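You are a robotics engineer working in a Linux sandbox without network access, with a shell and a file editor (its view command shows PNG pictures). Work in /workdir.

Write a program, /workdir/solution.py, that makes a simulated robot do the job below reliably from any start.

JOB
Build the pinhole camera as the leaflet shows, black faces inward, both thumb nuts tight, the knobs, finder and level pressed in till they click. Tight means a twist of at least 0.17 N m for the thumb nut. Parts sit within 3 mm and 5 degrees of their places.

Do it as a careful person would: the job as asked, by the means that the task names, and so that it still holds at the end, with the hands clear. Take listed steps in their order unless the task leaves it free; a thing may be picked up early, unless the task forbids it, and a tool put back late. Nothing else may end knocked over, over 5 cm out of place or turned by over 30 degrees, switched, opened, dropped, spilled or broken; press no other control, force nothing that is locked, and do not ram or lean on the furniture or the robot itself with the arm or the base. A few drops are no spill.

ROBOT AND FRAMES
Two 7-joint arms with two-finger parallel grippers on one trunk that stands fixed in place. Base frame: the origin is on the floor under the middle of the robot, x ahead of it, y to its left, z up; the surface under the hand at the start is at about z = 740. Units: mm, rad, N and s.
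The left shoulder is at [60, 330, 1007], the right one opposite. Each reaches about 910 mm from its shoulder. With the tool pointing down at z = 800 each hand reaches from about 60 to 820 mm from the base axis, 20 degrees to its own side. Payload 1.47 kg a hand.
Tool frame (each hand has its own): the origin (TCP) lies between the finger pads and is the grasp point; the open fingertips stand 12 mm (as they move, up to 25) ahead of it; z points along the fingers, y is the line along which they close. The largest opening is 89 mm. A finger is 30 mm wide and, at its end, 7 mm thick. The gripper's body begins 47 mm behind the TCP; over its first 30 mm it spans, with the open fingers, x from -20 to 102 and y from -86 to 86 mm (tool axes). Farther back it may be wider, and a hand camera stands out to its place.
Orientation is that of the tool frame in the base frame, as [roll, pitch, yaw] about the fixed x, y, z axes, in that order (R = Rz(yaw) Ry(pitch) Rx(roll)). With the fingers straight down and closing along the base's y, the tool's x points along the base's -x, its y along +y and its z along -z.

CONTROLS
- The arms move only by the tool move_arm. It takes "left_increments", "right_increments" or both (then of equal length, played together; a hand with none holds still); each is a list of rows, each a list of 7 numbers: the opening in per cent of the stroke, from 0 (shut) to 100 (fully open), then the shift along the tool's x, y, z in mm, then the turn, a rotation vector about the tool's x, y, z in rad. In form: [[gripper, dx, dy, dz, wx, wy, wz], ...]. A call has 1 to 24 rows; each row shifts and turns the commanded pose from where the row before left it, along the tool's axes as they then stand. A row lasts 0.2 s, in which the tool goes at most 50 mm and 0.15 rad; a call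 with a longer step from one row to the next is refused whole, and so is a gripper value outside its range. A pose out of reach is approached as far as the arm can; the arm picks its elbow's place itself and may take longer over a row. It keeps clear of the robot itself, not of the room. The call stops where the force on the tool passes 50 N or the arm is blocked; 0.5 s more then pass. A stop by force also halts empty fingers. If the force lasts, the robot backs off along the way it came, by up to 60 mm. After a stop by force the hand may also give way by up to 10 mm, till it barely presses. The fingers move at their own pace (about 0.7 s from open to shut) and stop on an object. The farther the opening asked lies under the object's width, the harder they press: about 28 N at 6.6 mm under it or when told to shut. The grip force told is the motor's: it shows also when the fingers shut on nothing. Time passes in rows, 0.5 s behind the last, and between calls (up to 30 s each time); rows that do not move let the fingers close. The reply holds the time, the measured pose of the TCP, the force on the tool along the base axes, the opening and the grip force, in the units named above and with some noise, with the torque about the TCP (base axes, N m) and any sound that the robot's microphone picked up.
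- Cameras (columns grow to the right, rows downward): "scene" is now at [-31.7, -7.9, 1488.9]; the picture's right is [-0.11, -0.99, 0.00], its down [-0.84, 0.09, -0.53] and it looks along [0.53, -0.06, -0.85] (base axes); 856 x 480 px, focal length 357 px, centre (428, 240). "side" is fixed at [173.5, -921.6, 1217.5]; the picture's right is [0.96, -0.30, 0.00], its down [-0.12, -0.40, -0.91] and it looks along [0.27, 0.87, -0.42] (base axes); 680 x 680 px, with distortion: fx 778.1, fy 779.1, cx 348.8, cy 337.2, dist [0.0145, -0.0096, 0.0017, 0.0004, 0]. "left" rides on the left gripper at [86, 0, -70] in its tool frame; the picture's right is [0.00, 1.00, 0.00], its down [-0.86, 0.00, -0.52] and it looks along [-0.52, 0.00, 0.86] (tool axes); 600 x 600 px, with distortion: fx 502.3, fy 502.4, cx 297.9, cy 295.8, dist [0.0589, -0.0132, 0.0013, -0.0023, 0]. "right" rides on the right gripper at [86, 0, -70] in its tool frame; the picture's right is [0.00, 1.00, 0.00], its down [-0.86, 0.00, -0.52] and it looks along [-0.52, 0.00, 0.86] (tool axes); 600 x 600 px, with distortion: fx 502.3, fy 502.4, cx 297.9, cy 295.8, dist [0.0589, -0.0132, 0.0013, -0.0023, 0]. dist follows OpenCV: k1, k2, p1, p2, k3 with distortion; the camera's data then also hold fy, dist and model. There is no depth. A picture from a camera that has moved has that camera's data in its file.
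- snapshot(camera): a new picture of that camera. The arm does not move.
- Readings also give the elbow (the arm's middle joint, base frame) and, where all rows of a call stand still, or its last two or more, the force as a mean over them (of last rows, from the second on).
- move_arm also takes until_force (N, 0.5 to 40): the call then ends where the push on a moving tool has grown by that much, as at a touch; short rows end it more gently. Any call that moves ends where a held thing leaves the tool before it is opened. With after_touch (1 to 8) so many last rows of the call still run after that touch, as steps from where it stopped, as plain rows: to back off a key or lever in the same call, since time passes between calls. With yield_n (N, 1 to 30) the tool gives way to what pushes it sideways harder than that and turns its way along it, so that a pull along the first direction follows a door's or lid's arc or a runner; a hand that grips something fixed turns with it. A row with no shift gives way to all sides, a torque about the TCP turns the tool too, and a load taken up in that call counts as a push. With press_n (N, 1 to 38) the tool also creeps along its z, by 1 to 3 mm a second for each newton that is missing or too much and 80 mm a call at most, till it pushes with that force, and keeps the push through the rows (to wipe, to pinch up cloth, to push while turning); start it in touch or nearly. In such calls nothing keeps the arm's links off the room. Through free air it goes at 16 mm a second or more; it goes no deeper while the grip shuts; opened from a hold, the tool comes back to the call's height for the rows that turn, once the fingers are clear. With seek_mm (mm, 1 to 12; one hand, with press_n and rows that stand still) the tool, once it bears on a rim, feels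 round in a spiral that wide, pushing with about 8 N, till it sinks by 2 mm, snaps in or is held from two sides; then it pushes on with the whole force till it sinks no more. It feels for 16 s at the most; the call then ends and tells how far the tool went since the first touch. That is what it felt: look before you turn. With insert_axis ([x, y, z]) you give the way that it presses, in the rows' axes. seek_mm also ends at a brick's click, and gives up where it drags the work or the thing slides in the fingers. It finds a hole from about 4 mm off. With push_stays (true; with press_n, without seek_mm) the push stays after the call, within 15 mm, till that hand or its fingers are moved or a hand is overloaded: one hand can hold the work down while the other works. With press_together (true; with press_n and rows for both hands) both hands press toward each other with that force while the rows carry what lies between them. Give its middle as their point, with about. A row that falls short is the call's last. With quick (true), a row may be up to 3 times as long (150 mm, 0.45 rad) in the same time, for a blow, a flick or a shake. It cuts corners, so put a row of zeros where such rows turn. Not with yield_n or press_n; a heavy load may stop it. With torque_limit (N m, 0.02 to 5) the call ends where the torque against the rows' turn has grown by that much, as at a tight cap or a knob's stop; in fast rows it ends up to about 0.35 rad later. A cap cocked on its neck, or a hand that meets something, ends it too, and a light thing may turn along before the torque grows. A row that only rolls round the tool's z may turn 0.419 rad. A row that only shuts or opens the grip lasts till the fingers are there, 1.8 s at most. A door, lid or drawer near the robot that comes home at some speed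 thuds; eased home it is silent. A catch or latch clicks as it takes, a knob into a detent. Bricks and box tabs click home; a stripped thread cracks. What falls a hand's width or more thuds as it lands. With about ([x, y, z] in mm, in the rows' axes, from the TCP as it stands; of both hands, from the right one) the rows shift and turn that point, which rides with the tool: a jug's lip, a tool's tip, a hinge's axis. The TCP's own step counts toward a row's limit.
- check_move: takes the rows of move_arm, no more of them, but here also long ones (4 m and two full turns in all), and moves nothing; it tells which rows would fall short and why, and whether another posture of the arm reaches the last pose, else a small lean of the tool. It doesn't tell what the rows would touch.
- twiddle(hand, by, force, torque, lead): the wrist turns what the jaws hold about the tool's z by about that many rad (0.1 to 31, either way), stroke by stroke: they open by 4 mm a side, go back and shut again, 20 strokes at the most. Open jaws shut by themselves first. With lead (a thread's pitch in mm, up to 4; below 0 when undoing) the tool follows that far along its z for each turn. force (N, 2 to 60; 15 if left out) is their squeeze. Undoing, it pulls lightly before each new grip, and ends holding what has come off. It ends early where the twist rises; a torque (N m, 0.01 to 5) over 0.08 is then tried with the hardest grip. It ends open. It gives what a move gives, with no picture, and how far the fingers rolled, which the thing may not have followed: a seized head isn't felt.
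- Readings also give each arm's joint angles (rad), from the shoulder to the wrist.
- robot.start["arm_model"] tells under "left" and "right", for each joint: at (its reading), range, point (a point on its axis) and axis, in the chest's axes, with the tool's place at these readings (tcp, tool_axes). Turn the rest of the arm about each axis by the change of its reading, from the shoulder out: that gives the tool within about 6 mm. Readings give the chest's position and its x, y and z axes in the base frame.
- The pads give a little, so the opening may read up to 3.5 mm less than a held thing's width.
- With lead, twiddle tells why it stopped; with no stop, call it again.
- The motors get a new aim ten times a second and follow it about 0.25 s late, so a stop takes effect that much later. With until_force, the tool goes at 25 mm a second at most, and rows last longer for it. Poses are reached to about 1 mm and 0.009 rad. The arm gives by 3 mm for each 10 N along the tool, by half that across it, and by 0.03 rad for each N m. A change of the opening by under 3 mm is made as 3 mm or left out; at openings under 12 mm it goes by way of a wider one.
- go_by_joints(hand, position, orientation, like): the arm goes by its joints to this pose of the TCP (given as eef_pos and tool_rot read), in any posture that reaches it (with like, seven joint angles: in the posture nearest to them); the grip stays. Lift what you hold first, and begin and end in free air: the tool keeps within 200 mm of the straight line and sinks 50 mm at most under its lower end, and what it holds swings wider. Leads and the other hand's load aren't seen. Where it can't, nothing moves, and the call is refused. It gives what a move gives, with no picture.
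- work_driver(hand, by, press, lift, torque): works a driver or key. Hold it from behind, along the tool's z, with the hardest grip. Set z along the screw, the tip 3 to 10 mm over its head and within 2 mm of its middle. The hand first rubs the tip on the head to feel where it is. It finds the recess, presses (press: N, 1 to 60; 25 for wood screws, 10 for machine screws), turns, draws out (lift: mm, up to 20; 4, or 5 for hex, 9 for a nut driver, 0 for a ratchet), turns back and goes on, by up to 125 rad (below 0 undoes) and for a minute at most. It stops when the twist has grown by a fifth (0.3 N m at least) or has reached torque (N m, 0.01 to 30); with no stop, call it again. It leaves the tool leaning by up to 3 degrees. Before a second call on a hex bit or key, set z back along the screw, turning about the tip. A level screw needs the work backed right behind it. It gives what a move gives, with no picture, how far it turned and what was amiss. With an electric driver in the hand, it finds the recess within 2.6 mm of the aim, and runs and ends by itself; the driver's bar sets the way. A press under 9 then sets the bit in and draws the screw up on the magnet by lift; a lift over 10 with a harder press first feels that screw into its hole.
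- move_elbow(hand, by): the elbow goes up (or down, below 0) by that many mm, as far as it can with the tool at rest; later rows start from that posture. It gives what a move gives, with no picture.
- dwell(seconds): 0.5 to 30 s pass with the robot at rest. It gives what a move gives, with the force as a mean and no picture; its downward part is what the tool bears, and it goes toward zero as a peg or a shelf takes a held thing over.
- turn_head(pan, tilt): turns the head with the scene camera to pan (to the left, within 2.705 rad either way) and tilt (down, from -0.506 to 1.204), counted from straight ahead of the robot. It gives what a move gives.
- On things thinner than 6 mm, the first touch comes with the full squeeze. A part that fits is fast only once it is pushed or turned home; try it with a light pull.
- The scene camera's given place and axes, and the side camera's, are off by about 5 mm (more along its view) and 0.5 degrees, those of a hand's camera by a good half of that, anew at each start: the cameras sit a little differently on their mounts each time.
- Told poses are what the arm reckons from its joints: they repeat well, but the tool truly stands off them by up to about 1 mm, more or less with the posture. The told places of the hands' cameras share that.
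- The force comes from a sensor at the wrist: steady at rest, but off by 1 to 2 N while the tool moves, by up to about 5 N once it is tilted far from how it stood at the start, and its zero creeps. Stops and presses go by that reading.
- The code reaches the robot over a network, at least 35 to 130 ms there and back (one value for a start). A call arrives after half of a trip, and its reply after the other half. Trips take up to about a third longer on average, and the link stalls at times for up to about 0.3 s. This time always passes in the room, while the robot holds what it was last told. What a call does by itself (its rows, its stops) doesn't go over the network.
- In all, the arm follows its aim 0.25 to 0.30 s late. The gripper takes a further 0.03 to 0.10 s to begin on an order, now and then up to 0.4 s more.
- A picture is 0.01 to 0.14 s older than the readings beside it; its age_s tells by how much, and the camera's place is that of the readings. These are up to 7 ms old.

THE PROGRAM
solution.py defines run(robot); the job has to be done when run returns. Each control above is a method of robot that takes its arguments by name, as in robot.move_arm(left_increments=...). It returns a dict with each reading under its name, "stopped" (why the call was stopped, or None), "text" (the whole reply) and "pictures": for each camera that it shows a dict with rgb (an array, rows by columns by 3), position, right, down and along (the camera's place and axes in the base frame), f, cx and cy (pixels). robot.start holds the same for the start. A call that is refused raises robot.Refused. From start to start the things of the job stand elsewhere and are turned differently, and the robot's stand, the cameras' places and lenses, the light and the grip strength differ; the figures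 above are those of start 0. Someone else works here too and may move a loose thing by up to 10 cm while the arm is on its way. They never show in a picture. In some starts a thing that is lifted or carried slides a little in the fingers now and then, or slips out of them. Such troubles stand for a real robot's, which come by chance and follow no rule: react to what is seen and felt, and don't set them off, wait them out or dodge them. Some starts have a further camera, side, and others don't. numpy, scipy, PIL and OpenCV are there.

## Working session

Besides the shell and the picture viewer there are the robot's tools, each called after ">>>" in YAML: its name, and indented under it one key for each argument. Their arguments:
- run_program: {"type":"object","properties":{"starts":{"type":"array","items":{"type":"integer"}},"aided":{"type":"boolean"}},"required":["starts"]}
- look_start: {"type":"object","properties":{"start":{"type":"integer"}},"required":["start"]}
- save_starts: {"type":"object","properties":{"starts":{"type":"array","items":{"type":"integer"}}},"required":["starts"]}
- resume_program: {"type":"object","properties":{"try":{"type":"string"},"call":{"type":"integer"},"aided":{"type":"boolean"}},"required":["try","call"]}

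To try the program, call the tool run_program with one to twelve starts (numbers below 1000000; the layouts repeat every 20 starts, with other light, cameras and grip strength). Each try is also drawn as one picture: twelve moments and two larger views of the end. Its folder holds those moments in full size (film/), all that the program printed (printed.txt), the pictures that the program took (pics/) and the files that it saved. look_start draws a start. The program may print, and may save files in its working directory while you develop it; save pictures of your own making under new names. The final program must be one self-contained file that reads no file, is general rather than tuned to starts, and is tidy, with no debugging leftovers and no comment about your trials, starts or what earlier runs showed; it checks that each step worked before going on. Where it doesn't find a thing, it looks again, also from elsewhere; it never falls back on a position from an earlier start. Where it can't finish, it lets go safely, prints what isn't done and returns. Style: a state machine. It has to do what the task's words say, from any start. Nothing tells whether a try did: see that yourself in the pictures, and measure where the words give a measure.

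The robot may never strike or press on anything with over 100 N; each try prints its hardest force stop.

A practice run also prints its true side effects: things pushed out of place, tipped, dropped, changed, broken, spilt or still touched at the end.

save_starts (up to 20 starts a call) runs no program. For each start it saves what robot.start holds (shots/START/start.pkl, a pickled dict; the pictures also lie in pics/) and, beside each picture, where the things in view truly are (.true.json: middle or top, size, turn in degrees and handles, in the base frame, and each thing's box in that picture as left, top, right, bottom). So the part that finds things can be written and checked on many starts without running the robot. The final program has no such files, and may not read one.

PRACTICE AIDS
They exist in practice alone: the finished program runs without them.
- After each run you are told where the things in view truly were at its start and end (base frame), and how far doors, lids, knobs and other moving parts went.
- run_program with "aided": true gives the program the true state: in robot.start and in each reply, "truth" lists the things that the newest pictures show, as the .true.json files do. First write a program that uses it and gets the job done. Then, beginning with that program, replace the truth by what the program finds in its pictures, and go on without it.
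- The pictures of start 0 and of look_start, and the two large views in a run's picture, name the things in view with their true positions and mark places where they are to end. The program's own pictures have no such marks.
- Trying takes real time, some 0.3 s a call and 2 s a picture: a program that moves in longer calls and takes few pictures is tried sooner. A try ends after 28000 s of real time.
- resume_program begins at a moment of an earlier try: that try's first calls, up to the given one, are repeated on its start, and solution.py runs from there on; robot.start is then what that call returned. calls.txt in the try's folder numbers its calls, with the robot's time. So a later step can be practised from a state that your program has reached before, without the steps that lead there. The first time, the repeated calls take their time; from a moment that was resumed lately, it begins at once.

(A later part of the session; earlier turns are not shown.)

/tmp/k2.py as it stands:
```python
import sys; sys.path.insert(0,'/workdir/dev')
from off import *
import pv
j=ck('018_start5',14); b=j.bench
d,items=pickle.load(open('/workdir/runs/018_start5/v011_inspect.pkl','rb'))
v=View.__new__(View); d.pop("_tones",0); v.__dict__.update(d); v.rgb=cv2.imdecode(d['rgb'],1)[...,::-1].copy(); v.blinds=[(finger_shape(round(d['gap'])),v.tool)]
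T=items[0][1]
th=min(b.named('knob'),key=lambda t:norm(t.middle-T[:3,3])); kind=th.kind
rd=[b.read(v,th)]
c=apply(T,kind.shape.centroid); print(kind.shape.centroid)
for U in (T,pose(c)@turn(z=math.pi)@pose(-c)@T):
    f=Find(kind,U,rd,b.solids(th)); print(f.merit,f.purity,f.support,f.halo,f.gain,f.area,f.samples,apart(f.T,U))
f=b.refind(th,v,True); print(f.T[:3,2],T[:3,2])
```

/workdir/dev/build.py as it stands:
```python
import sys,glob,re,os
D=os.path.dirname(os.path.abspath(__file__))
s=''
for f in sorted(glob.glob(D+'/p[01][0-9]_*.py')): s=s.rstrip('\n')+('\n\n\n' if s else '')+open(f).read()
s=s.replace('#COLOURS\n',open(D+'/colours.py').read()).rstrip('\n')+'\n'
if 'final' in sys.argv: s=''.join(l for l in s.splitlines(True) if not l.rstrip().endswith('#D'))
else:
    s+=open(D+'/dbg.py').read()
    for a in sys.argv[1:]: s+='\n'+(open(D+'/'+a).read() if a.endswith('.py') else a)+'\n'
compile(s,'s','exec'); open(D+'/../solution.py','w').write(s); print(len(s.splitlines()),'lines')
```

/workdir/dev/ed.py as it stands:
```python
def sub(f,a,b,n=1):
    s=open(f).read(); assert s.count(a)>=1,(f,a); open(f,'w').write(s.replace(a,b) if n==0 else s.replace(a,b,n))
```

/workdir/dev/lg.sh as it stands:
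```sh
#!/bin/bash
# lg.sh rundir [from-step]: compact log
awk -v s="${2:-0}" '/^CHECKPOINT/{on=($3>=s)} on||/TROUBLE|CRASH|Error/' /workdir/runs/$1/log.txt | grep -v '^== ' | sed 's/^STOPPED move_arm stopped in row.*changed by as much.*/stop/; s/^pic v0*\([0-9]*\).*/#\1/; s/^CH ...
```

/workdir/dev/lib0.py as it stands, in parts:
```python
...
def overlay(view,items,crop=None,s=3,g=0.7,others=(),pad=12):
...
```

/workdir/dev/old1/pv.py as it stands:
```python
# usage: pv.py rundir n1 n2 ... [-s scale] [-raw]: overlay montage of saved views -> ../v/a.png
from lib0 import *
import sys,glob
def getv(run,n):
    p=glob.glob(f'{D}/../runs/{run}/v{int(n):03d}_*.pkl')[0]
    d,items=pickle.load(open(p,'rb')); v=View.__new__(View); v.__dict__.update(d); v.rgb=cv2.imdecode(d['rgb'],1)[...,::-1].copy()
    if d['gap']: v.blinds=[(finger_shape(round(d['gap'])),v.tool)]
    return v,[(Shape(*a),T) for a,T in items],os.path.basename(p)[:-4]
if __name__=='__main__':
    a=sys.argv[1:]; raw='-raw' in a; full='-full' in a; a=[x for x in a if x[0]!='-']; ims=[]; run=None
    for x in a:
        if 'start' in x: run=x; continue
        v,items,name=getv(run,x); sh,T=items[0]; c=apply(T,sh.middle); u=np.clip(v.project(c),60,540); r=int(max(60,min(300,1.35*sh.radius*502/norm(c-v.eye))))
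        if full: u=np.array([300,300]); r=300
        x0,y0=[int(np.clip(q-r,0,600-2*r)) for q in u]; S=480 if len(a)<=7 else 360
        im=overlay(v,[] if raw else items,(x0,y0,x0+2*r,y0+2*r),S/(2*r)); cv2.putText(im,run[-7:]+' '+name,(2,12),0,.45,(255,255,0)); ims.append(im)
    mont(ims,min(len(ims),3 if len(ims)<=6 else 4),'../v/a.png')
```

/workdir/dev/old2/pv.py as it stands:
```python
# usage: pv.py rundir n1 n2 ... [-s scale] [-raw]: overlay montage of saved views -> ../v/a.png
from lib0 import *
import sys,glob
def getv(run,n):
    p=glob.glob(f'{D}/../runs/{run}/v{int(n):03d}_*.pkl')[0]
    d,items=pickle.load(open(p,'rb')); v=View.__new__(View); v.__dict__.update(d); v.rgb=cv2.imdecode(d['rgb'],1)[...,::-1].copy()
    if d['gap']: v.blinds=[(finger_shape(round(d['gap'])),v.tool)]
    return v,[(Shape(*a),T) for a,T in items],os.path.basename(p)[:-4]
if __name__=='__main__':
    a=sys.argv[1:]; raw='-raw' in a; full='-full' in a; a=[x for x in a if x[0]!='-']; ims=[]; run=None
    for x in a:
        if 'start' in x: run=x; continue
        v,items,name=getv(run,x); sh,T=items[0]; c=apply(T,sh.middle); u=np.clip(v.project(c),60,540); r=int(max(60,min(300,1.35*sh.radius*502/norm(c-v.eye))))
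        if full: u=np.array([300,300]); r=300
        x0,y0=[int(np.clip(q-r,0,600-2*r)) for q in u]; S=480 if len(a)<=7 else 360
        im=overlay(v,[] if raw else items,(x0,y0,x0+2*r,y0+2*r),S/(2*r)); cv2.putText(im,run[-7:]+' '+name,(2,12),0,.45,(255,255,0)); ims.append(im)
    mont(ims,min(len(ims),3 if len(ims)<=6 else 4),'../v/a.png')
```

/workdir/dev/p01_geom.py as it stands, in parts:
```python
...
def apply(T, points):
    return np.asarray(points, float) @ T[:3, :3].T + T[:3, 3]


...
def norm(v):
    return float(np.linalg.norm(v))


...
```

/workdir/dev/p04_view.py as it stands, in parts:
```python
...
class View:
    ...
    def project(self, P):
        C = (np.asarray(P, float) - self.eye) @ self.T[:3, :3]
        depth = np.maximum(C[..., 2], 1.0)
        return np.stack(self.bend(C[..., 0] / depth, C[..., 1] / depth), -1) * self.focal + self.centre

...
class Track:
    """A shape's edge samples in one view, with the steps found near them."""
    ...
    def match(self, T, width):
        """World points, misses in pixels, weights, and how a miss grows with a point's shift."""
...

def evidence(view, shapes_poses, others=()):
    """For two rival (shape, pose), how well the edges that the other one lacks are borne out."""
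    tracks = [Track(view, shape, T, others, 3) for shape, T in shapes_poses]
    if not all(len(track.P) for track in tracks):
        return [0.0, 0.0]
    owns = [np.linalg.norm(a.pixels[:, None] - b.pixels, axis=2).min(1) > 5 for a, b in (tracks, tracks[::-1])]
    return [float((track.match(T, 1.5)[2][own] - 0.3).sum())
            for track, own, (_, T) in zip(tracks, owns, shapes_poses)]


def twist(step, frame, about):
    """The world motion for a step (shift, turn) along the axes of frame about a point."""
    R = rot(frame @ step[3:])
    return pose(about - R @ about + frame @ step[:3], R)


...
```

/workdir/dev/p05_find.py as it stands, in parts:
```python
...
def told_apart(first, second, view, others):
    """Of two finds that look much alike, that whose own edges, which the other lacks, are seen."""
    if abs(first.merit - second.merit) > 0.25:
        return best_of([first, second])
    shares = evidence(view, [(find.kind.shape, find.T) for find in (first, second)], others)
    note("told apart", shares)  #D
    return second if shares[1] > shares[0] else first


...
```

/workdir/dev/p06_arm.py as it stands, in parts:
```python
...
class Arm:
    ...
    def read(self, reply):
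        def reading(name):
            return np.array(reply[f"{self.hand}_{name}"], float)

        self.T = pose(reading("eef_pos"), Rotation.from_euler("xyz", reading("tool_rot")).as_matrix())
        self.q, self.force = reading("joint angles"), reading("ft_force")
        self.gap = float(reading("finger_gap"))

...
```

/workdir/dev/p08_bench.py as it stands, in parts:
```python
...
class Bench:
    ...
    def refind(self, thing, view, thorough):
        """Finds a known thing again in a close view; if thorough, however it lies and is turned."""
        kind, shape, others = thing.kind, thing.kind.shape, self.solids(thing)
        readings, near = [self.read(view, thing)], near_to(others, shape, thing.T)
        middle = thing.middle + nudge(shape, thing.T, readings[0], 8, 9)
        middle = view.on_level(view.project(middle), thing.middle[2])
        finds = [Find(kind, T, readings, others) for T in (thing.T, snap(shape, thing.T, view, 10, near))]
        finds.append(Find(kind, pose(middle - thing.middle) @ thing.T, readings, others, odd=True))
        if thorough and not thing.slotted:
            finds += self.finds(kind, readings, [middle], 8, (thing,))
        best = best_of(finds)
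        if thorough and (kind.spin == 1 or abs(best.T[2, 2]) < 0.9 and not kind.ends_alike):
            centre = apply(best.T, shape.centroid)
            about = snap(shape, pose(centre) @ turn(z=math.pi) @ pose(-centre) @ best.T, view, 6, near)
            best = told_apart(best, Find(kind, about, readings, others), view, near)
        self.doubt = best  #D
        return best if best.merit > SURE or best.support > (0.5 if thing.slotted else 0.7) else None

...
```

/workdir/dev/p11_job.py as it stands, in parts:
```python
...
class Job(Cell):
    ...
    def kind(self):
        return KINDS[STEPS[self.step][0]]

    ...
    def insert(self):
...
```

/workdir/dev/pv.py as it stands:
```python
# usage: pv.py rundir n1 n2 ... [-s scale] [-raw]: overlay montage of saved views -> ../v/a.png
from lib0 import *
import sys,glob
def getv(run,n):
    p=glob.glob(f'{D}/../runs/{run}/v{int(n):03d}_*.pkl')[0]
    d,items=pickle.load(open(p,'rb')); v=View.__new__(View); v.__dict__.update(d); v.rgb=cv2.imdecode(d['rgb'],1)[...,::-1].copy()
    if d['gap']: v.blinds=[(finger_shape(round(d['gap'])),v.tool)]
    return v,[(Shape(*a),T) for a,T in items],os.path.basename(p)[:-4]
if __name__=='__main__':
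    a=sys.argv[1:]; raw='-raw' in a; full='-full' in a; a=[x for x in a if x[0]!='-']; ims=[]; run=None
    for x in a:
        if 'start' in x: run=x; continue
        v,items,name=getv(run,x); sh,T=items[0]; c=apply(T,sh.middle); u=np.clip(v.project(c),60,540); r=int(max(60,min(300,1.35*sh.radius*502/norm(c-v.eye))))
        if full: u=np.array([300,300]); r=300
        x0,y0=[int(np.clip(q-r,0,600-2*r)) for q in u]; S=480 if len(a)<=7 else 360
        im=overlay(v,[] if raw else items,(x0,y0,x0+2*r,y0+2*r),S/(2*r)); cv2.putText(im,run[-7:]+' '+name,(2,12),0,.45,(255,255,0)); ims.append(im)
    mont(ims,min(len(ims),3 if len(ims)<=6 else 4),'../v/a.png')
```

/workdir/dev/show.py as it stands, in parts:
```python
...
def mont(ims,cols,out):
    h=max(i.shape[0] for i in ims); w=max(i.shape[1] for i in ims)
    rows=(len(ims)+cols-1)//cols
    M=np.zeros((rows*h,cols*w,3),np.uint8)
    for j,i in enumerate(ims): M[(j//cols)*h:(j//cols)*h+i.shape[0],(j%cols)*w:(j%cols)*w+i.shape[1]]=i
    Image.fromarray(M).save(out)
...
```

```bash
            elif not arm.parked:
                self.withdraw(arm)
        if self.troubles >= PATIENCE:
            return self.finish
        return self.choose if self.surveyed else self.survey

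    def put_down(self, arm):
        """Sets the part in the fingers on a free spot of the table."""
        shape, H = arm.load
        arm.follow([cleared(arm.aim, arm.balls(), self.obstacles())], stride=10)
        T = arm.T @ H
        for spot, _ in free_spots(self.kind, self.bench, self.bench.solids()):
            self.target = pose((*(spot - T[:3, :3] @ shape.middle)[:2], TABLE + shape.lowest(T[:3, :3])), T[:3, :3])
            if self.travel(arm, self.over_target(25)):
                break
        self.lower(-5, 3)
        self.last_seen = arm.T[:3, 3]
        self.let_go()

    def finish(self):
        """Takes both hands clear and says what is left to do."""
        left = [name for step, (name, _) in enumerate(STEPS) if step not in self.bench.built]
        left += ["tightening a thumb nut"] * len(self.slack)
        print("Not done: " + ", ".join(left) if left else "The camera is built.")
        self.troubles = 2 * PATIENCE
        for arm in self.arms:
            self.park(arm)


def run(robot):
    job = Job(robot)
    job.run(job.survey)
E
cat > /tmp/e.py <<'E'
import sys; sys.path.insert(0,'/workdir/dev')
from ed import sub
sub('p09_plan.py','''        self.arm, self.grasp, self.pick, self.place, self.cost = arm, grasp, pick, place, cost
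''','''        self.arm, self.grasp, self.pick, self.place, self.cost = arm, grasp, pick, place, cost
        self.sort = arm, grasp.family, *np.round(pick.tool[:3, 0]), *np.round(place.tool[:3, 0])
''')
a=open('p09_plan.py').read(); i=a.index('def stages')
open('p09_plan.py','w').write(a[:i]+'''def free_spots(kind, bench, solids):
    """Three places on the table with room for a part, the handiest first, each with its cost."""
    places = np.array([(x, y, TABLE + 10) for x, y in grid(range(280, 700, 20), range(-460, 461, 20))])
    room = np.min([shape.distance(apply(inv(T), places)) for shape, T in solids]
                  + [margin_in(bench.table, places[:, :2])], 0) - kind.shape.radius
    worth = np.minimum(room, 50) - 0.08 * np.linalg.norm((places[:, :2] - (470, 0)) * (1.5, 0.6), axis=1)
    spots = []
    for k in np.argsort(-worth):
        if len(spots) < 3 and all(norm(places[k] - spot) > 90 for spot, _ in spots):
            spots.append((places[k], 0.03 * (worth.max() - worth[k])))
    return spots


def stages(thing, bench):
    """Free places on the table where a part may be put down to be taken anew."""
    kind, solids = thing.kind, bench.solids(thing)
    obstacles, poses, costs = Obstacles(solids), [], []
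    for (spot, cost), rest, yaw in grid(free_spots(kind, bench, solids), kind.stands, np.arange(12) * math.pi / 6):
        spins = (0, math.pi) if kind.spin != 1 and abs(rest[2, 2]) < 0.5 else (0,)
        for R in (rot(yaw * UP) @ rest @ rot(spin * UP) for spin in spins):
            T = pose((*(spot - R @ kind.shape.middle)[:2], TABLE + kind.shape.lowest(R)), R)
            points = apply(T, kind.shape.points[::3])
            if obstacles.room(points, np.zeros(len(points))) > 12:
                poses.append(T)
                costs.append(cost)
    return Sites(np.reshape(poses, (-1, 4, 4)), solids, 5.0 if kind.name in SMALL else 1.0, np.array(costs))
''')
sub('p10_cell.py','''    def head_view(self):''','''    def withdraw(self, arm):
        """Draws an empty hand back along its fingers and up."""
        back = arm.aim @ shift(z=-20)
        arm.follow([back, cleared(back, arm.balls(), self.obstacles())], stride=15)

    def within_reach(self, plan):
        """Asks the robot whether the arm can go through a plan."""
        arm, path = plan.arm, []
        here, q = arm.aim, arm.q
        for site in (plan.pick, plan.place):
            above = raised(site.tool, 90)
            leg, q = swing(arm.chain, here, q, above)
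            if not leg:
                return False
            path, here = path + leg[2:-1:2] + [above, site.tool, above], above
        self.make_room(arm)
        return len(path) < 24 and arm.reaches(path[:-1])

    def plumb(self, arm, place, gap):
        """A handy pose of the tool at a place, with the fingers straight down."""
        tools = [pose(place, self.bench.base.T[:3, :3] @ rot(k * math.pi / 4 * UP) @ DOWN) for k in range(8)]
        Q, costs = arm.chain.solve(tools, arm.q)
        obstacles = Obstacles(self.bench.solids())
        costs += 0.3 * np.abs(Q[:, 6] - arm.q[6]) - [room_for([tool], gap, obstacles, 3.0) for tool in tools]
        return tools[costs.argmin()]

    def head_view(self):''')
sub('p10_cell.py','''    def calibrate(self, arm):''','''    def look_for(self, names, first=None):
        """Looks over the table, patch by patch, as long as things of the kinds named are missing."""
        places = grid((380, 620), (0, 320, -320))
        if first is not None:
            places = [first[:2]] + sorted(places, key=lambda place: norm(place - first[:2]))
        for x, y in places:
            if all(self.bench.missing(name) <= 0 for name in names):
                return
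            arms = sorted(self.arms, key=lambda arm: 150 * arm.parked - arm.side * y)
            views = (self.view_of(arm, np.array([x, y, TABLE]), 360, (0.1, 0.3), 0, self.bench.things) for arm in arms)
            for view in itertools.islice(filter(None, views), 1):
                if view.sees(self.bench.base.middle[None])[0]:
                    self.locate_base(view)
                readings = [self.bench.read(view)]
                for name in names:
                    self.bench.seek(name, readings)
                show("search", view, [t.solid for t in self.bench.named(*names)] + [self.bench.base.solid])  #D

    def calibrate(self, arm):''')
sub('p10_cell.py','''    def locate_host(self''','''    def find_base(self, arm):
        """Looks for the base from higher up, and comes back to the height that the hand had."""
        here = arm.aim
        for lift in (90, 180):
            if arm.reaches([raised(here, lift)]) and arm.follow([raised(here, lift)], stride=30, rest=1):
                if self.locate_base(arm.look(), [(arm.load[0], arm.T @ arm.load[1])]):
                    arm.follow([cleared(here, arm.balls(), self.obstacles())], stride=30)
                    return
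        raise Trouble("the camera isn't made out")

    def locate_host(self''')
a=open('p10_cell.py').read()
a=''.join(l for l in a.splitlines(True) if not(l.rstrip().endswith('#D') and any(k in l for k in('arm.grip =','view.blinds','tips =','"fingers"'))))
open('p10_cell.py','w').write(a)
E
python /tmp/e.py; python build.py; sed -i 's/f=b.refind(th,\[v\],True)/f=b.refind(th,v,True)/; s/v.__dict__.update(d);/d.pop("_tones",0); v.__dict__.update(d);/' /tmp/k2.py; python /tmp/k2.py; cat > /tmp/k3.py <<'E'
import sys; sys.path.insert(0,'/workdir/dev')
from off import *
j=ck('017_start1',0); b=j.bench
d,items=pickle.load(open('/workdir/runs/017_start1/v001_approach.pkl','rb'))
v=View.__new__(View); v.__dict__.update(d); v.rgb=cv2.imdecode(d['rgb'],1)[...,::-1].copy(); v.blinds=[(finger_shape(round(d['gap'])),v.tool)]
for th in b.named('roller'):
    t=time.time(); f=b.refind(th,v,False); f=b.doubt; print(f.middle-th.middle,f.merit,f.purity,f.support,time.time()-t)
E
python /tmp/k3.py
```

```text
2454 lines
[-0.   -0.    7.35]
1.4956160967572947 0.8958994111563462 0.5997166856009486 -0.6596130431772048 2747.8235994922447 3067.1117374054325 182 (0.842887236256793, 0.03552272935682123)
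0.9213773663467778 0.6373268492448536 0.3140881986266814 -0.34993719745873786 1750.1842540666744 2746.13293970026 230 (0.6337915116731931, 0.20560030445949884)
told apart (-4.98 -2.49)
[-0.97 -0.26 -0.02] [0.97 0.25 0.03]
[-0.6  -0.08 -0.  ] 0.4140759333961254 -0.08454835160641337 0.4986242850025388 0.17905426025390625
[-0.29 -0.47  0.  ] 0.7017262263931789 -0.040708296288912565 0.7424345226820915 0.08616304397583008
```

```bash
cd /workdir/dev; export OMP_NUM_THREADS=1; sed -i 's/best.support > (0.5 if thing.slotted else 0.7)/best.support > (0.38 if thing.slotted else 0.7)/' p08_bench.py; python build.py; cat lib0.py | head -40; cat >> /tmp/k2.py <<'E'
import lib0
v2,it2,_=pv.getv('018_start5',16)
ims=[]
for v,T in ((v,f.T),(v2,it2[0][1])):
    u=v.project(apply(T,kind.shape.middle)).astype(int); r=60
    ims.append(lib0.overlay(v,[(kind.shape,T)],(u[0]-r,u[1]-r,u[0]+r,u[1]+r),5))
lib0.mont(ims,2,'/workdir/v/a.png')
E
python /tmp/k2.py
```

```text
2454 lines
import pickle, os
D=os.path.dirname(os.path.abspath(__file__))
for f in ('p00_head','p01_geom','p02_shape','p03_parts','p04_view','p05_find','p06_arm','p07_route','p08_bench','p09_plan'):
    exec(compile(open(f'{D}/{f}.py').read(),f,'exec'))
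from show import *
def note(*a): pass
if os.path.exists(f'{D}/colours.py'): exec(open(f'{D}/colours.py').read())
np.set_printoptions(precision=2,suppress=True,linewidth=160)
def LV(p,err=None): return View(pickle.load(open(p,'rb')),err)
def overlay(view,items,crop=None,s=3,g=0.7,others=(),pad=12):
    pts=[]
    for k,(sh,T) in enumerate(items):
        P,Dd=view.outline(sh,T,[it for j,it in enumerate(items) if j!=k]+list(others))
        pts.append(view.project(apply(T,P)))
    if crop is None:
        a=np.vstack(pts); crop=(max(0,int(a[:,0].min())-pad),max(0,int(a[:,1].min())-pad),int(a[:,0].max())+pad,int(a[:,1].max())+pad)
    x0,y0,x1,y1=crop
    im=np.ascontiguousarray(up(gam(view.rgb[y0:y1,x0:x1],g),s))
    cols=[(255,0,0),(0,255,255),(255,255,0),(255,0,255),(0,255,0),(80,80,255)]
    for k,uv in enumerate(pts):
        for u,v in uv:
            cv2.circle(im,(int(((u-x0+.5)*s-.5)*16),int(((v-y0+.5)*s-.5)*16)),12,cols[k%6],-1,cv2.LINE_AA,4)
    return im

def bundle(build,params,free,views,T,freedom,mount=np.zeros(6),mount_sd=None,view_sd=None,reaches=(8,5,3,3),others=(),psd=3.0,verbose=True,frame=np.eye(3)):
    """joint fit of model parameters, pose, mount error, and per-view offsets"""
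    params=dict(params); p0=dict(params); T0=T; tot=np.zeros(6); m=np.array(mount,float); m0=m.copy(); nv=len(views); vo=np.zeros((nv,6))
    about=T[:3,3].copy(); nf=len(free)
    sd=np.concatenate([np.full(nf,psd),freedom,mount_sd if mount_sd is not None else np.zeros(6),np.tile(view_sd if view_sd is not None else np.zeros(6),nv)])
    stiff=1/np.maximum(sd,1e-7)**2
    def setv():
        for k,v in enumerate(views):
            v.T=twist(vo[k],np.eye(3),about)@v.told@pose(m[:3],rot(m[3:]))
    setv()
    for reach in reaches:
      for width in (0.6*reach,0.35*reach):
        sh=build(**params); shs=[build(**{**params,k:params[k]+1e-4}) for k in free]
        x=np.concatenate([[params[k]-p0[k] for k in free],tot,m-m0,vo.ravel()])
        H=np.diag(stiff); b=stiff*x; res=[]
        for k,v in enumerate(views):
[-0.   -0.    7.35]
1.4956160967572947 0.8958994111563462 0.5997166856009486 -0.6596130431772048 2747.8235994922447 3067.1117374054325 182 (0.842887236256793, 0.03552272935682123)
0.9213773663467778 0.6373268492448536 0.3140881986266814 -0.34993719745873786 1750.1842540666744 2746.13293970026 230 (0.6337915116731931, 0.20560030445949884)
told apart (-4.98 -2.49)
[-0.97 -0.26 -0.02] [0.97 0.25 0.03]
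```

View /workdir/v/a.png

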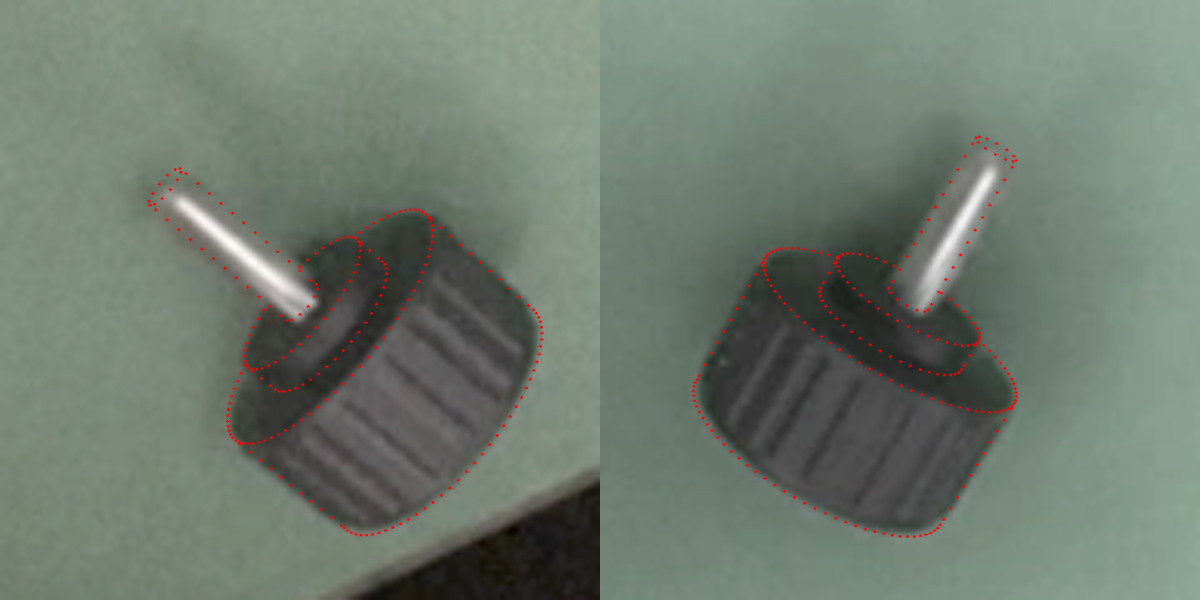

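```bash
cd /workdir/dev; export OMP_NUM_THREADS=1; cat > /tmp/e.py <<'E'
import sys; sys.path.insert(0,'/workdir/dev')
from ed import sub
a=open('p04_view.py').read(); i=a.index('def evidence'); j=a.index('def twist(')
open('p04_view.py','w').write(a[:i]+a[j:])
sub('p05_find.py','''    shares = evidence(view, [(find.kind.shape, find.T) for find in (first, second)], others)
''','''    reach, width = (3, 1.5) if first.kind.spin else (4, 7.0)
    tracks = [Track(view, find.kind.shape, find.T, others, reach) for find in (first, second)]
    if not all(len(track.P) for track in tracks):
        return first
    shares = []
    for find, track, other in zip((first, second), tracks, tracks[::-1]):
        own = np.linalg.norm(track.pixels[:, None] - other.pixels, axis=2).min(1) > reach + 2
        shares.append((track.match(find.T, width)[2][own] - 0.3).sum())
''')
E
python /tmp/e.py; python build.py; python /tmp/k2.py | grep told;  python build.py "RESUME='/workdir/runs/018_start5/ck14.pkl'" "_r=restore" "def restore(robot,p): j=_r(robot,p); j.slack=[12,13]; j.step=13; return j"
```

```text
2451 lines
told apart (-1.53 13.72)
2457 lines
```

>>> resume_program:
  try: "018_start5"
  call: 460

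```text
start 5: the program ran to its end; ended at 1389 s after 339 calls; force stops 0; side effects: none; picture: runs/020_start5/film.png
truly, at the start (base frame, mm): camera base middle [426.0, 107.0, 790.0], turned -100.0 degrees; end block middle [597.0, 249.0, 775.0], turned 34.0 degrees; light baffle middle [292.0, 460.0, 778.0], turned 7.0 degrees; film roller middle [455.0, -175.0, 790.0], turned -89.0 degrees; end block middle [534.0, 119.0, 775.0], turned -97.0 degrees; light baffle middle [301.0, 381.0, 778.0], turned 7.0 degrees; film roller middle [457.0, -235.0, 790.0], turned -89.0 degrees; film roll middle [612.0, 73.0, 772.0], turned 7.0 degrees; empty spool middle [314.0, 272.0, 794.0], turned -83.0 degrees; front panel middle [377.0, 425.0, 779.0], turned -83.0 degrees; window panel middle [451.0, 434.0, 779.0], turned -83.0 degrees; pinhole plate middle [393.0, 281.0, 778.0], turned -83.0 degrees; sliding shutter middle [467.0, 290.0, 792.0], turned -83.0 degrees; top plate middle [597.0, -136.0, 772.0], turned -89.0 degrees; thumb nut middle [297.0, -149.0, 747.0], turned -148.0 degrees; thumb nut middle [319.0, -319.0, 747.0], turned 85.0 degrees
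truly, at the end (base frame, mm): camera base middle [427.0, 109.0, 790.0], turned -102.0 degrees; end block middle [411.0, 30.0, 789.0], turned -102.0 degrees; end block middle [443.0, 187.0, 789.0], turned 78.0 degrees; front panel middle [402.0, 113.0, 789.0], turned -102.0 degrees; window panel middle [451.0, 103.0, 789.0], turned 78.0 degrees; sliding shutter middle [467.0, 290.0, 792.0], turned -83.0 degrees; top plate middle [426.0, 109.0, 828.0], turned -102.0 degrees; thumb nut middle [443.0, 187.0, 839.0], turned -179.0 degrees; thumb nut middle [411.0, 30.0, 839.0], turned 84.0 degrees; winding knob middle [437.0, 161.0, 832.0], turned -49.0 degrees; winding knob middle [415.0, 57.0, 832.0], turned 132.0 degrees; frame finder middle [226.0, 22.0, 749.0], turned 88.0 degrees; bubble level middle [328.0, 56.0, 749.0], turned 46.0 degrees; panel holder middle [377.0, 375.0, 751.0], turned -83.0 degrees
carry: the camera isn't made out
carry: the camera isn't made out
verify: the knob isn't seen on its seat
verify: the knob isn't seen on its seat
approach: the knob doesn't lie as it did
approach: the knob doesn't lie as it did
grip: the part has slipped out of the fingers
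Not done: knob, level, finder, shutter
```

```bash
cd /workdir/dev; ./lg.sh 020_start5 0 200
```

```text
|CK step 14 knob call 0|stop|held down right 34.38 [1.3 0.3 -1.3] [-1.0 -4.5 7.6]|base [0.8 0.7 0.0] 0.55 0.64|STOPPED twiddle the twist at the wrist rose to the torque asked for|TEXT {'right_still pressing with': 10, 'fingers rolled': 0.349, 'strokes': 2}
CK step 14 knob call 15|stop|held down left 34.38 [0.5 -0.2 1.9] [-3.0 3.9 10.8]|base [0.6 0.9 0.0] 0.72 0.61|STOPPED twiddle the twist at the wrist rose to the torque asked for|TEXT {'left_still pressing with': 10, 'fingers rolled': 0.646, 'strokes': 2}
CK step 14 knob call 30|told apart (-0.75 19.85)|inspect knob moved [14.8 3.8 0.5] 177.89 zz -0.02 merit 1.51 0.94 0.57 -0.74|#1|plan knob  right 9.06 tip [1.6 0.0 9.8] tilts 31.24 60.00 gap 40.40 early 4.00|approach knob moved [0.6 0.8 1.3] 1.37 zz -0.04 merit 1.64 0.98 0.67 -0.97|#2|gap 23.80 24.40 [0.1 0.5 -0.2]|load [-0.2 0.0 -0.0] -0.24 0.56|loose [0.4 0.1 -0.4] -1.21 0.61|base [0.4 -0.5 0.0] -1.12 0.52|host [0.1 -1.0 0.0] -0.24 0.70|#3|load [0.1 0.1 -0.0] -0.22 0.56|base [-0.1 1.7 0.0] 0.26 0.47|base [0.1 -0.3 -0.0] -0.07 0.93|host [0.2 -0.4 0.0] 0.06 0.48|#4|load [0.0 0.1 -0.0] -0.16 0.61|loose [0.4 -0.0 -0.3] -0.60 0.63|base [0.0 0.1 0.0] 0.17 0.56|host [0.0 -0.9 0.0] -0.27 0.71|#5|load [0.1 0.1 -0.0] -0.10 0.61|base [0.1 0.5 0.0] 0.24 0.55|host [0.2 0.2 0.0] 0.32 0.55|#6|aligned [-0.0 -0.2] [-0.0 0.3 0.2]|lowered 5.07 [0.8 0.1] [-3.3 0.5 1.2]|touch 1.37|SOUND heard snap|pressed -0.03 [-9.4 -8.1 29.7]|base [-0.2 -0.1 0.0] 0.12 0.50|verify [0.3 0.6 -1.2] [-1.7 2.7 0.0] 0.66 141|#7
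CK step 15 knob call 78|told apart (17.05 -6.30)|inspect knob moved [-1.2 -0.1 0.4] 3.83 zz -0.03 merit 1.56 0.95 0.61 -0.79|#8|plan knob  left 8.43 tip [3.6 0.0 9.8] tilts 31.48 60.00 gap 40.40 early 4.00|approach knob moved [-0.5 -0.9 0.7] 5.12 zz -0.04 merit 1.70 0.96 0.74 -1.17|#9|gap 23.80 24.40 [-1.3 -0.7 2.3]|load [-0.6 0.0 0.1] -0.26 0.55|loose [-0.6 0.1 0.3] -1.18 0.61|base [-1.2 -1.9 0.0] -0.28 0.43|base [0.0 0.0 0.0] 0.00 0.00|base [0.0 0.0 0.0] 0.00 0.00|TROUBLE carry the camera isn't made out|stop|lowered 13.55 [-0.4 1.4] [1.4 -1.1 1.4]|base [-0.5 -1.0 0.0] -0.34 0.65|seek knob [524.9 89.0 749.2] 0.40 1.47 0.91 0.56|#10|told apart (13.92 -5.90)|inspect knob moved [0.6 0.3 2.4] 25.05 zz -0.02 merit 1.52 0.94 0.57 -0.80|#11|plan knob STAGE left 2.90 tip [6.9 0.0 11.0] tilts 13.58 15.00 gap 40.40 early 0.00|approach knob moved [-1.3 1.1 -0.9] 1.12 zz -0.04 merit 1.46 0.91 0.55 -0.46|#12|gap 23.80 24.40 [0.0 -0.9 2.2]|load [-1.0 -0.0 -0.2] 0.05 0.47|loose [-0.6 -0.0 -0.7] 0.28 0.51|#13|stop|lowered -0.91 [0.8 0.6] [-0.4 -0.3 0.5]|told apart (17.67 -6.50)|inspect knob moved [-1.4 -1.4 -0.8] 3.11 zz -0.02 merit 1.54 0.93 0.61 -0.82|#14|plan knob  left 7.98 tip [3.6 0.0 9.8] tilts 31.17 60.00 gap 40.40 early 4.00|approach knob moved [0.7 0.2 -0.3] 3.32 zz 0.04 merit 1.58 0.95 0.63 -0.58|#15|gap 23.80 24.40 [-0.1 -0.2 1.6]|load [-0.2 0.0 -0.0] 0.11 0.32|loose [-2.3 -0.1 0.8] 3.91 0.59|base [-0.5 -1.3 0.0] -0.19 0.43|base [0.0 0.0 0.0] 0.00 0.00|base [0.0 0.0 0.0] 0.00 0.00|TROUBLE carry the camera isn't made out|stop|lowered 13.13 [-0.4 0.8] [1.4 -1.2 2.0]|base [-0.3 0.6 0.0] -0.09 0.66|seek knob [480.8 53.8 749.3] 0.67 1.36 0.81 0.54|#16|inspect knob moved [3.3 1.2 6.1] 163.13 zz -1.00 merit 1.45 0.84 0.61 -0.76|#17|plan knob STAGE left 8.82 tip [4.0 0.0 8.7] tilts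 29.98 60.00 gap 40.40 early 5.00|approach knob moved [-1.7 0.9 -0.0] 0.96 zz -1.00 merit 1.23 0.71 0.52 -0.59|#18|gap 23.80 24.40 [1.5 0.5 2.4]|load [-0.3 0.3 -0.0] -0.00 0.57|loose [-0.2 0.3 -0.2] -0.04 0.57|#19|lowered 4.70 [-0.1 -1.5] [-0.8 -1.0 0.8]|told apart (9.66 -4.59)|inspect knob moved [-2.5 30.4 -3.0] 33.92 zz 0.49 merit 1.07 0.70 0.37 -0.86|#20|plan knob  left 4.95 tip [10.6 0.0 11.4] tilts 15.86 45.00 gap 40.40 early 0.00|approach knob moved [-2.6 6.4 -0.1] 5.15 zz 0.55 merit 1.30 0.80 0.50 -1.05|#21|gap 23.80 24.40 [-0.7 0.2 0.4]|load [0.6 -0.0 0.0] 0.00 0.31|loose [-5.6 0.2 3.8] 9.72 0.36|#22|load [0.1 -0.0 0.0] 0.00 0.39|load [0.0 -0.1 -0.0] 0.00 0.35|#23|base [0.2 -1.0 0.0] 0.27 0.58|host [0.2 -0.3 0.0] -0.02 0.77|#24|load [-0.1 -0.1 -0.0] 0.00 0.32|base [0.1 0.2 0.0] -0.03 0.55|host [0.1 -0.2 0.0] 0.01 0.85|#25|aligned [-0.3 -0.5] [-0.1 -0.1 -0.0]|stop|lowered 13.45 [0.0 -0.4] [-0.8 -0.7 0.3]|stop|touch 10.47|pressed 10.57 [-0.6 1.8 30.0]|base [0.1 -0.2 0.0] 0.37 0.62|verify [0.1 -0.1 1.1] [0.0 0.2 0.0] 0.10 140|#26|base [0.1 -0.1 0.0] -0.08 0.64|verify [0.1 -0.4 1.0] [-0.2 0.2 -0.0] 0.16 141|#27|TROUBLE verify the knob isn't seen on its seat|base [0.1 0.3 0.0] -0.41 0.67|seek knob [418.1 71.1 847.4] -1.00 1.46 0.89 0.58|#28|inspect knob moved [-0.4 0.1 0.0] 12.02 zz -1.00 merit 1.35 0.72 0.63 -0.61|#29|plan knob STAGE left 8.07 tip [7.4 0.0 5.4] tilts 44.97 45.00 gap 40.40 early 5.00|approach knob moved [-0.4 3.6 0.0] 0.51 zz -1.00 merit 1.35 0.80 0.55 -0.85|#30|gap 23.80 24.40 [-1.1 -2.0 6.4]|load [0.3 0.4 0.0] -0.03 0.30|loose [1.0 0.1 -4.8] -1.99 0.68|#31|load [-0.0 0.1 0.0] -0.03 0.35|load [0.0 0.0 -0.0] 0.04 0.68|#32|SLID|#33|stop|lowered 10.67 [-0.0 0.3] [0.6 -0.3 1.9]|inspect knob moved [-1.5 1.0 -0.3] 5.41 zz -0.01 merit 1.50 0.83 0.67 -0.78|#34|plan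 knob  left 7.84 tip [3.6 0.0 9.8] tilts 30.75 60.00 gap 40.40 early 4.00|approach knob moved [0.9 1.6 -0.4] 0.33 zz -0.02 merit 1.62 0.92 0.71 -0.81|#35|gap 24.10 24.40 [-0.5 0.0 2.3]|load [0.4 0.4 0.0] 0.00 0.34|loose [0.4 0.2 1.2] -6.50 0.73|#36|load [0.1 0.2 0.0] 0.04 0.41|load [0.0 -0.0 -0.0] -0.00 0.54|#37|SLID|base [-0.2 0.5 0.0] 0.87 0.90|host [-0.1 -0.0 0.0] -0.02 0.95|#38|load [-0.0 0.0 -0.0] 0.00 0.72|base [-0.1 0.2 -0.0] 0.06 0.76|host [-0.1 0.0 -0.0] 0.01 0.74|#39|aligned [0.3 -0.2] [-0.1 -0.1 0.1]|stop|lowered 10.99 [0.8 -0.4] [-0.3 -0.3 1.9]|stop|touch 1.77|SOUND heard snap|pressed 0.57 [-11.0 6.3 30.3]|base [0.7 -0.4 0.0] -0.49 0.59|verify [-0.7 -0.7 -2.3] [-0.3 -2.4 0.0] 0.73 125|#40|base [-0.5 -0.5 0.0] 0.05 0.66|verify [0.2 -0.6 -1.3] [1.1 4.2 -0.0] 0.62 141|#41|TROUBLE verify the knob isn't seen on its seat|base [0.0 0.0 0.0] -0.43 0.68|seek knob [408.6 51.3 841.3] 0.47 1.19 0.77 0.41|#42|told apart (1.77 -2.28)|inspect knob moved [0.8 0.3 -0.3] 6.28 zz 0.49 merit 1.09 0.70 0.39 -0.86|#43|plan knob  left 5.05 tip [-1.7 0.0 7.3] tilts 45.82 15.00 gap 40.40 early 0.00|approach knob moved [8.2 8.7 -1.0] 7.77 zz 0.57 merit 0.96 0.49 0.47 -0.62|#44|TROUBLE approach the knob doesn't lie as it did|inspect knob moved [-6.1 -3.6 -0.2] 24.12 zz 0.83 merit 1.27 0.65 0.61 -0.76|#45|plan knob  left 4.28 tip [8.3 0.0 7.3] tilts 19.28 15.00 gap 40.40 early 0.00|approach knob moved [6.2 3.4 -0.0] 9.79 zz 0.73 merit 1.11 0.66 0.46 -0.82|#46|TROUBLE approach the knob doesn't lie as it did|inspect knob moved [-5.3 -2.8 0.2] 19.49 zz 0.91 merit 1.42 0.74 0.68 -0.72|#47|plan knob  left 3.75 tip [8.3 0.0 7.3] tilts 10.07 15.00 gap 40.40 early 0.00|approach knob moved [4.3 1.9 0.1] 11.01 zz 0.86 merit 1.20 0.70 0.50 -0.95|#48|gap 23.00 24.40 [-0.1 1.2 0.7]|STOPPED move_arm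 stopped in row 3 (left hand): the held thing left the tool; the commanded pose is now the measured one|TROUBLE grip the part has slipped out of the fingers|
```

```bash
cd /workdir/dev; python pv.py 020_start5 3 6 7 15 20 21 24 26 36 40 41 43
```

```text
(no output)
```

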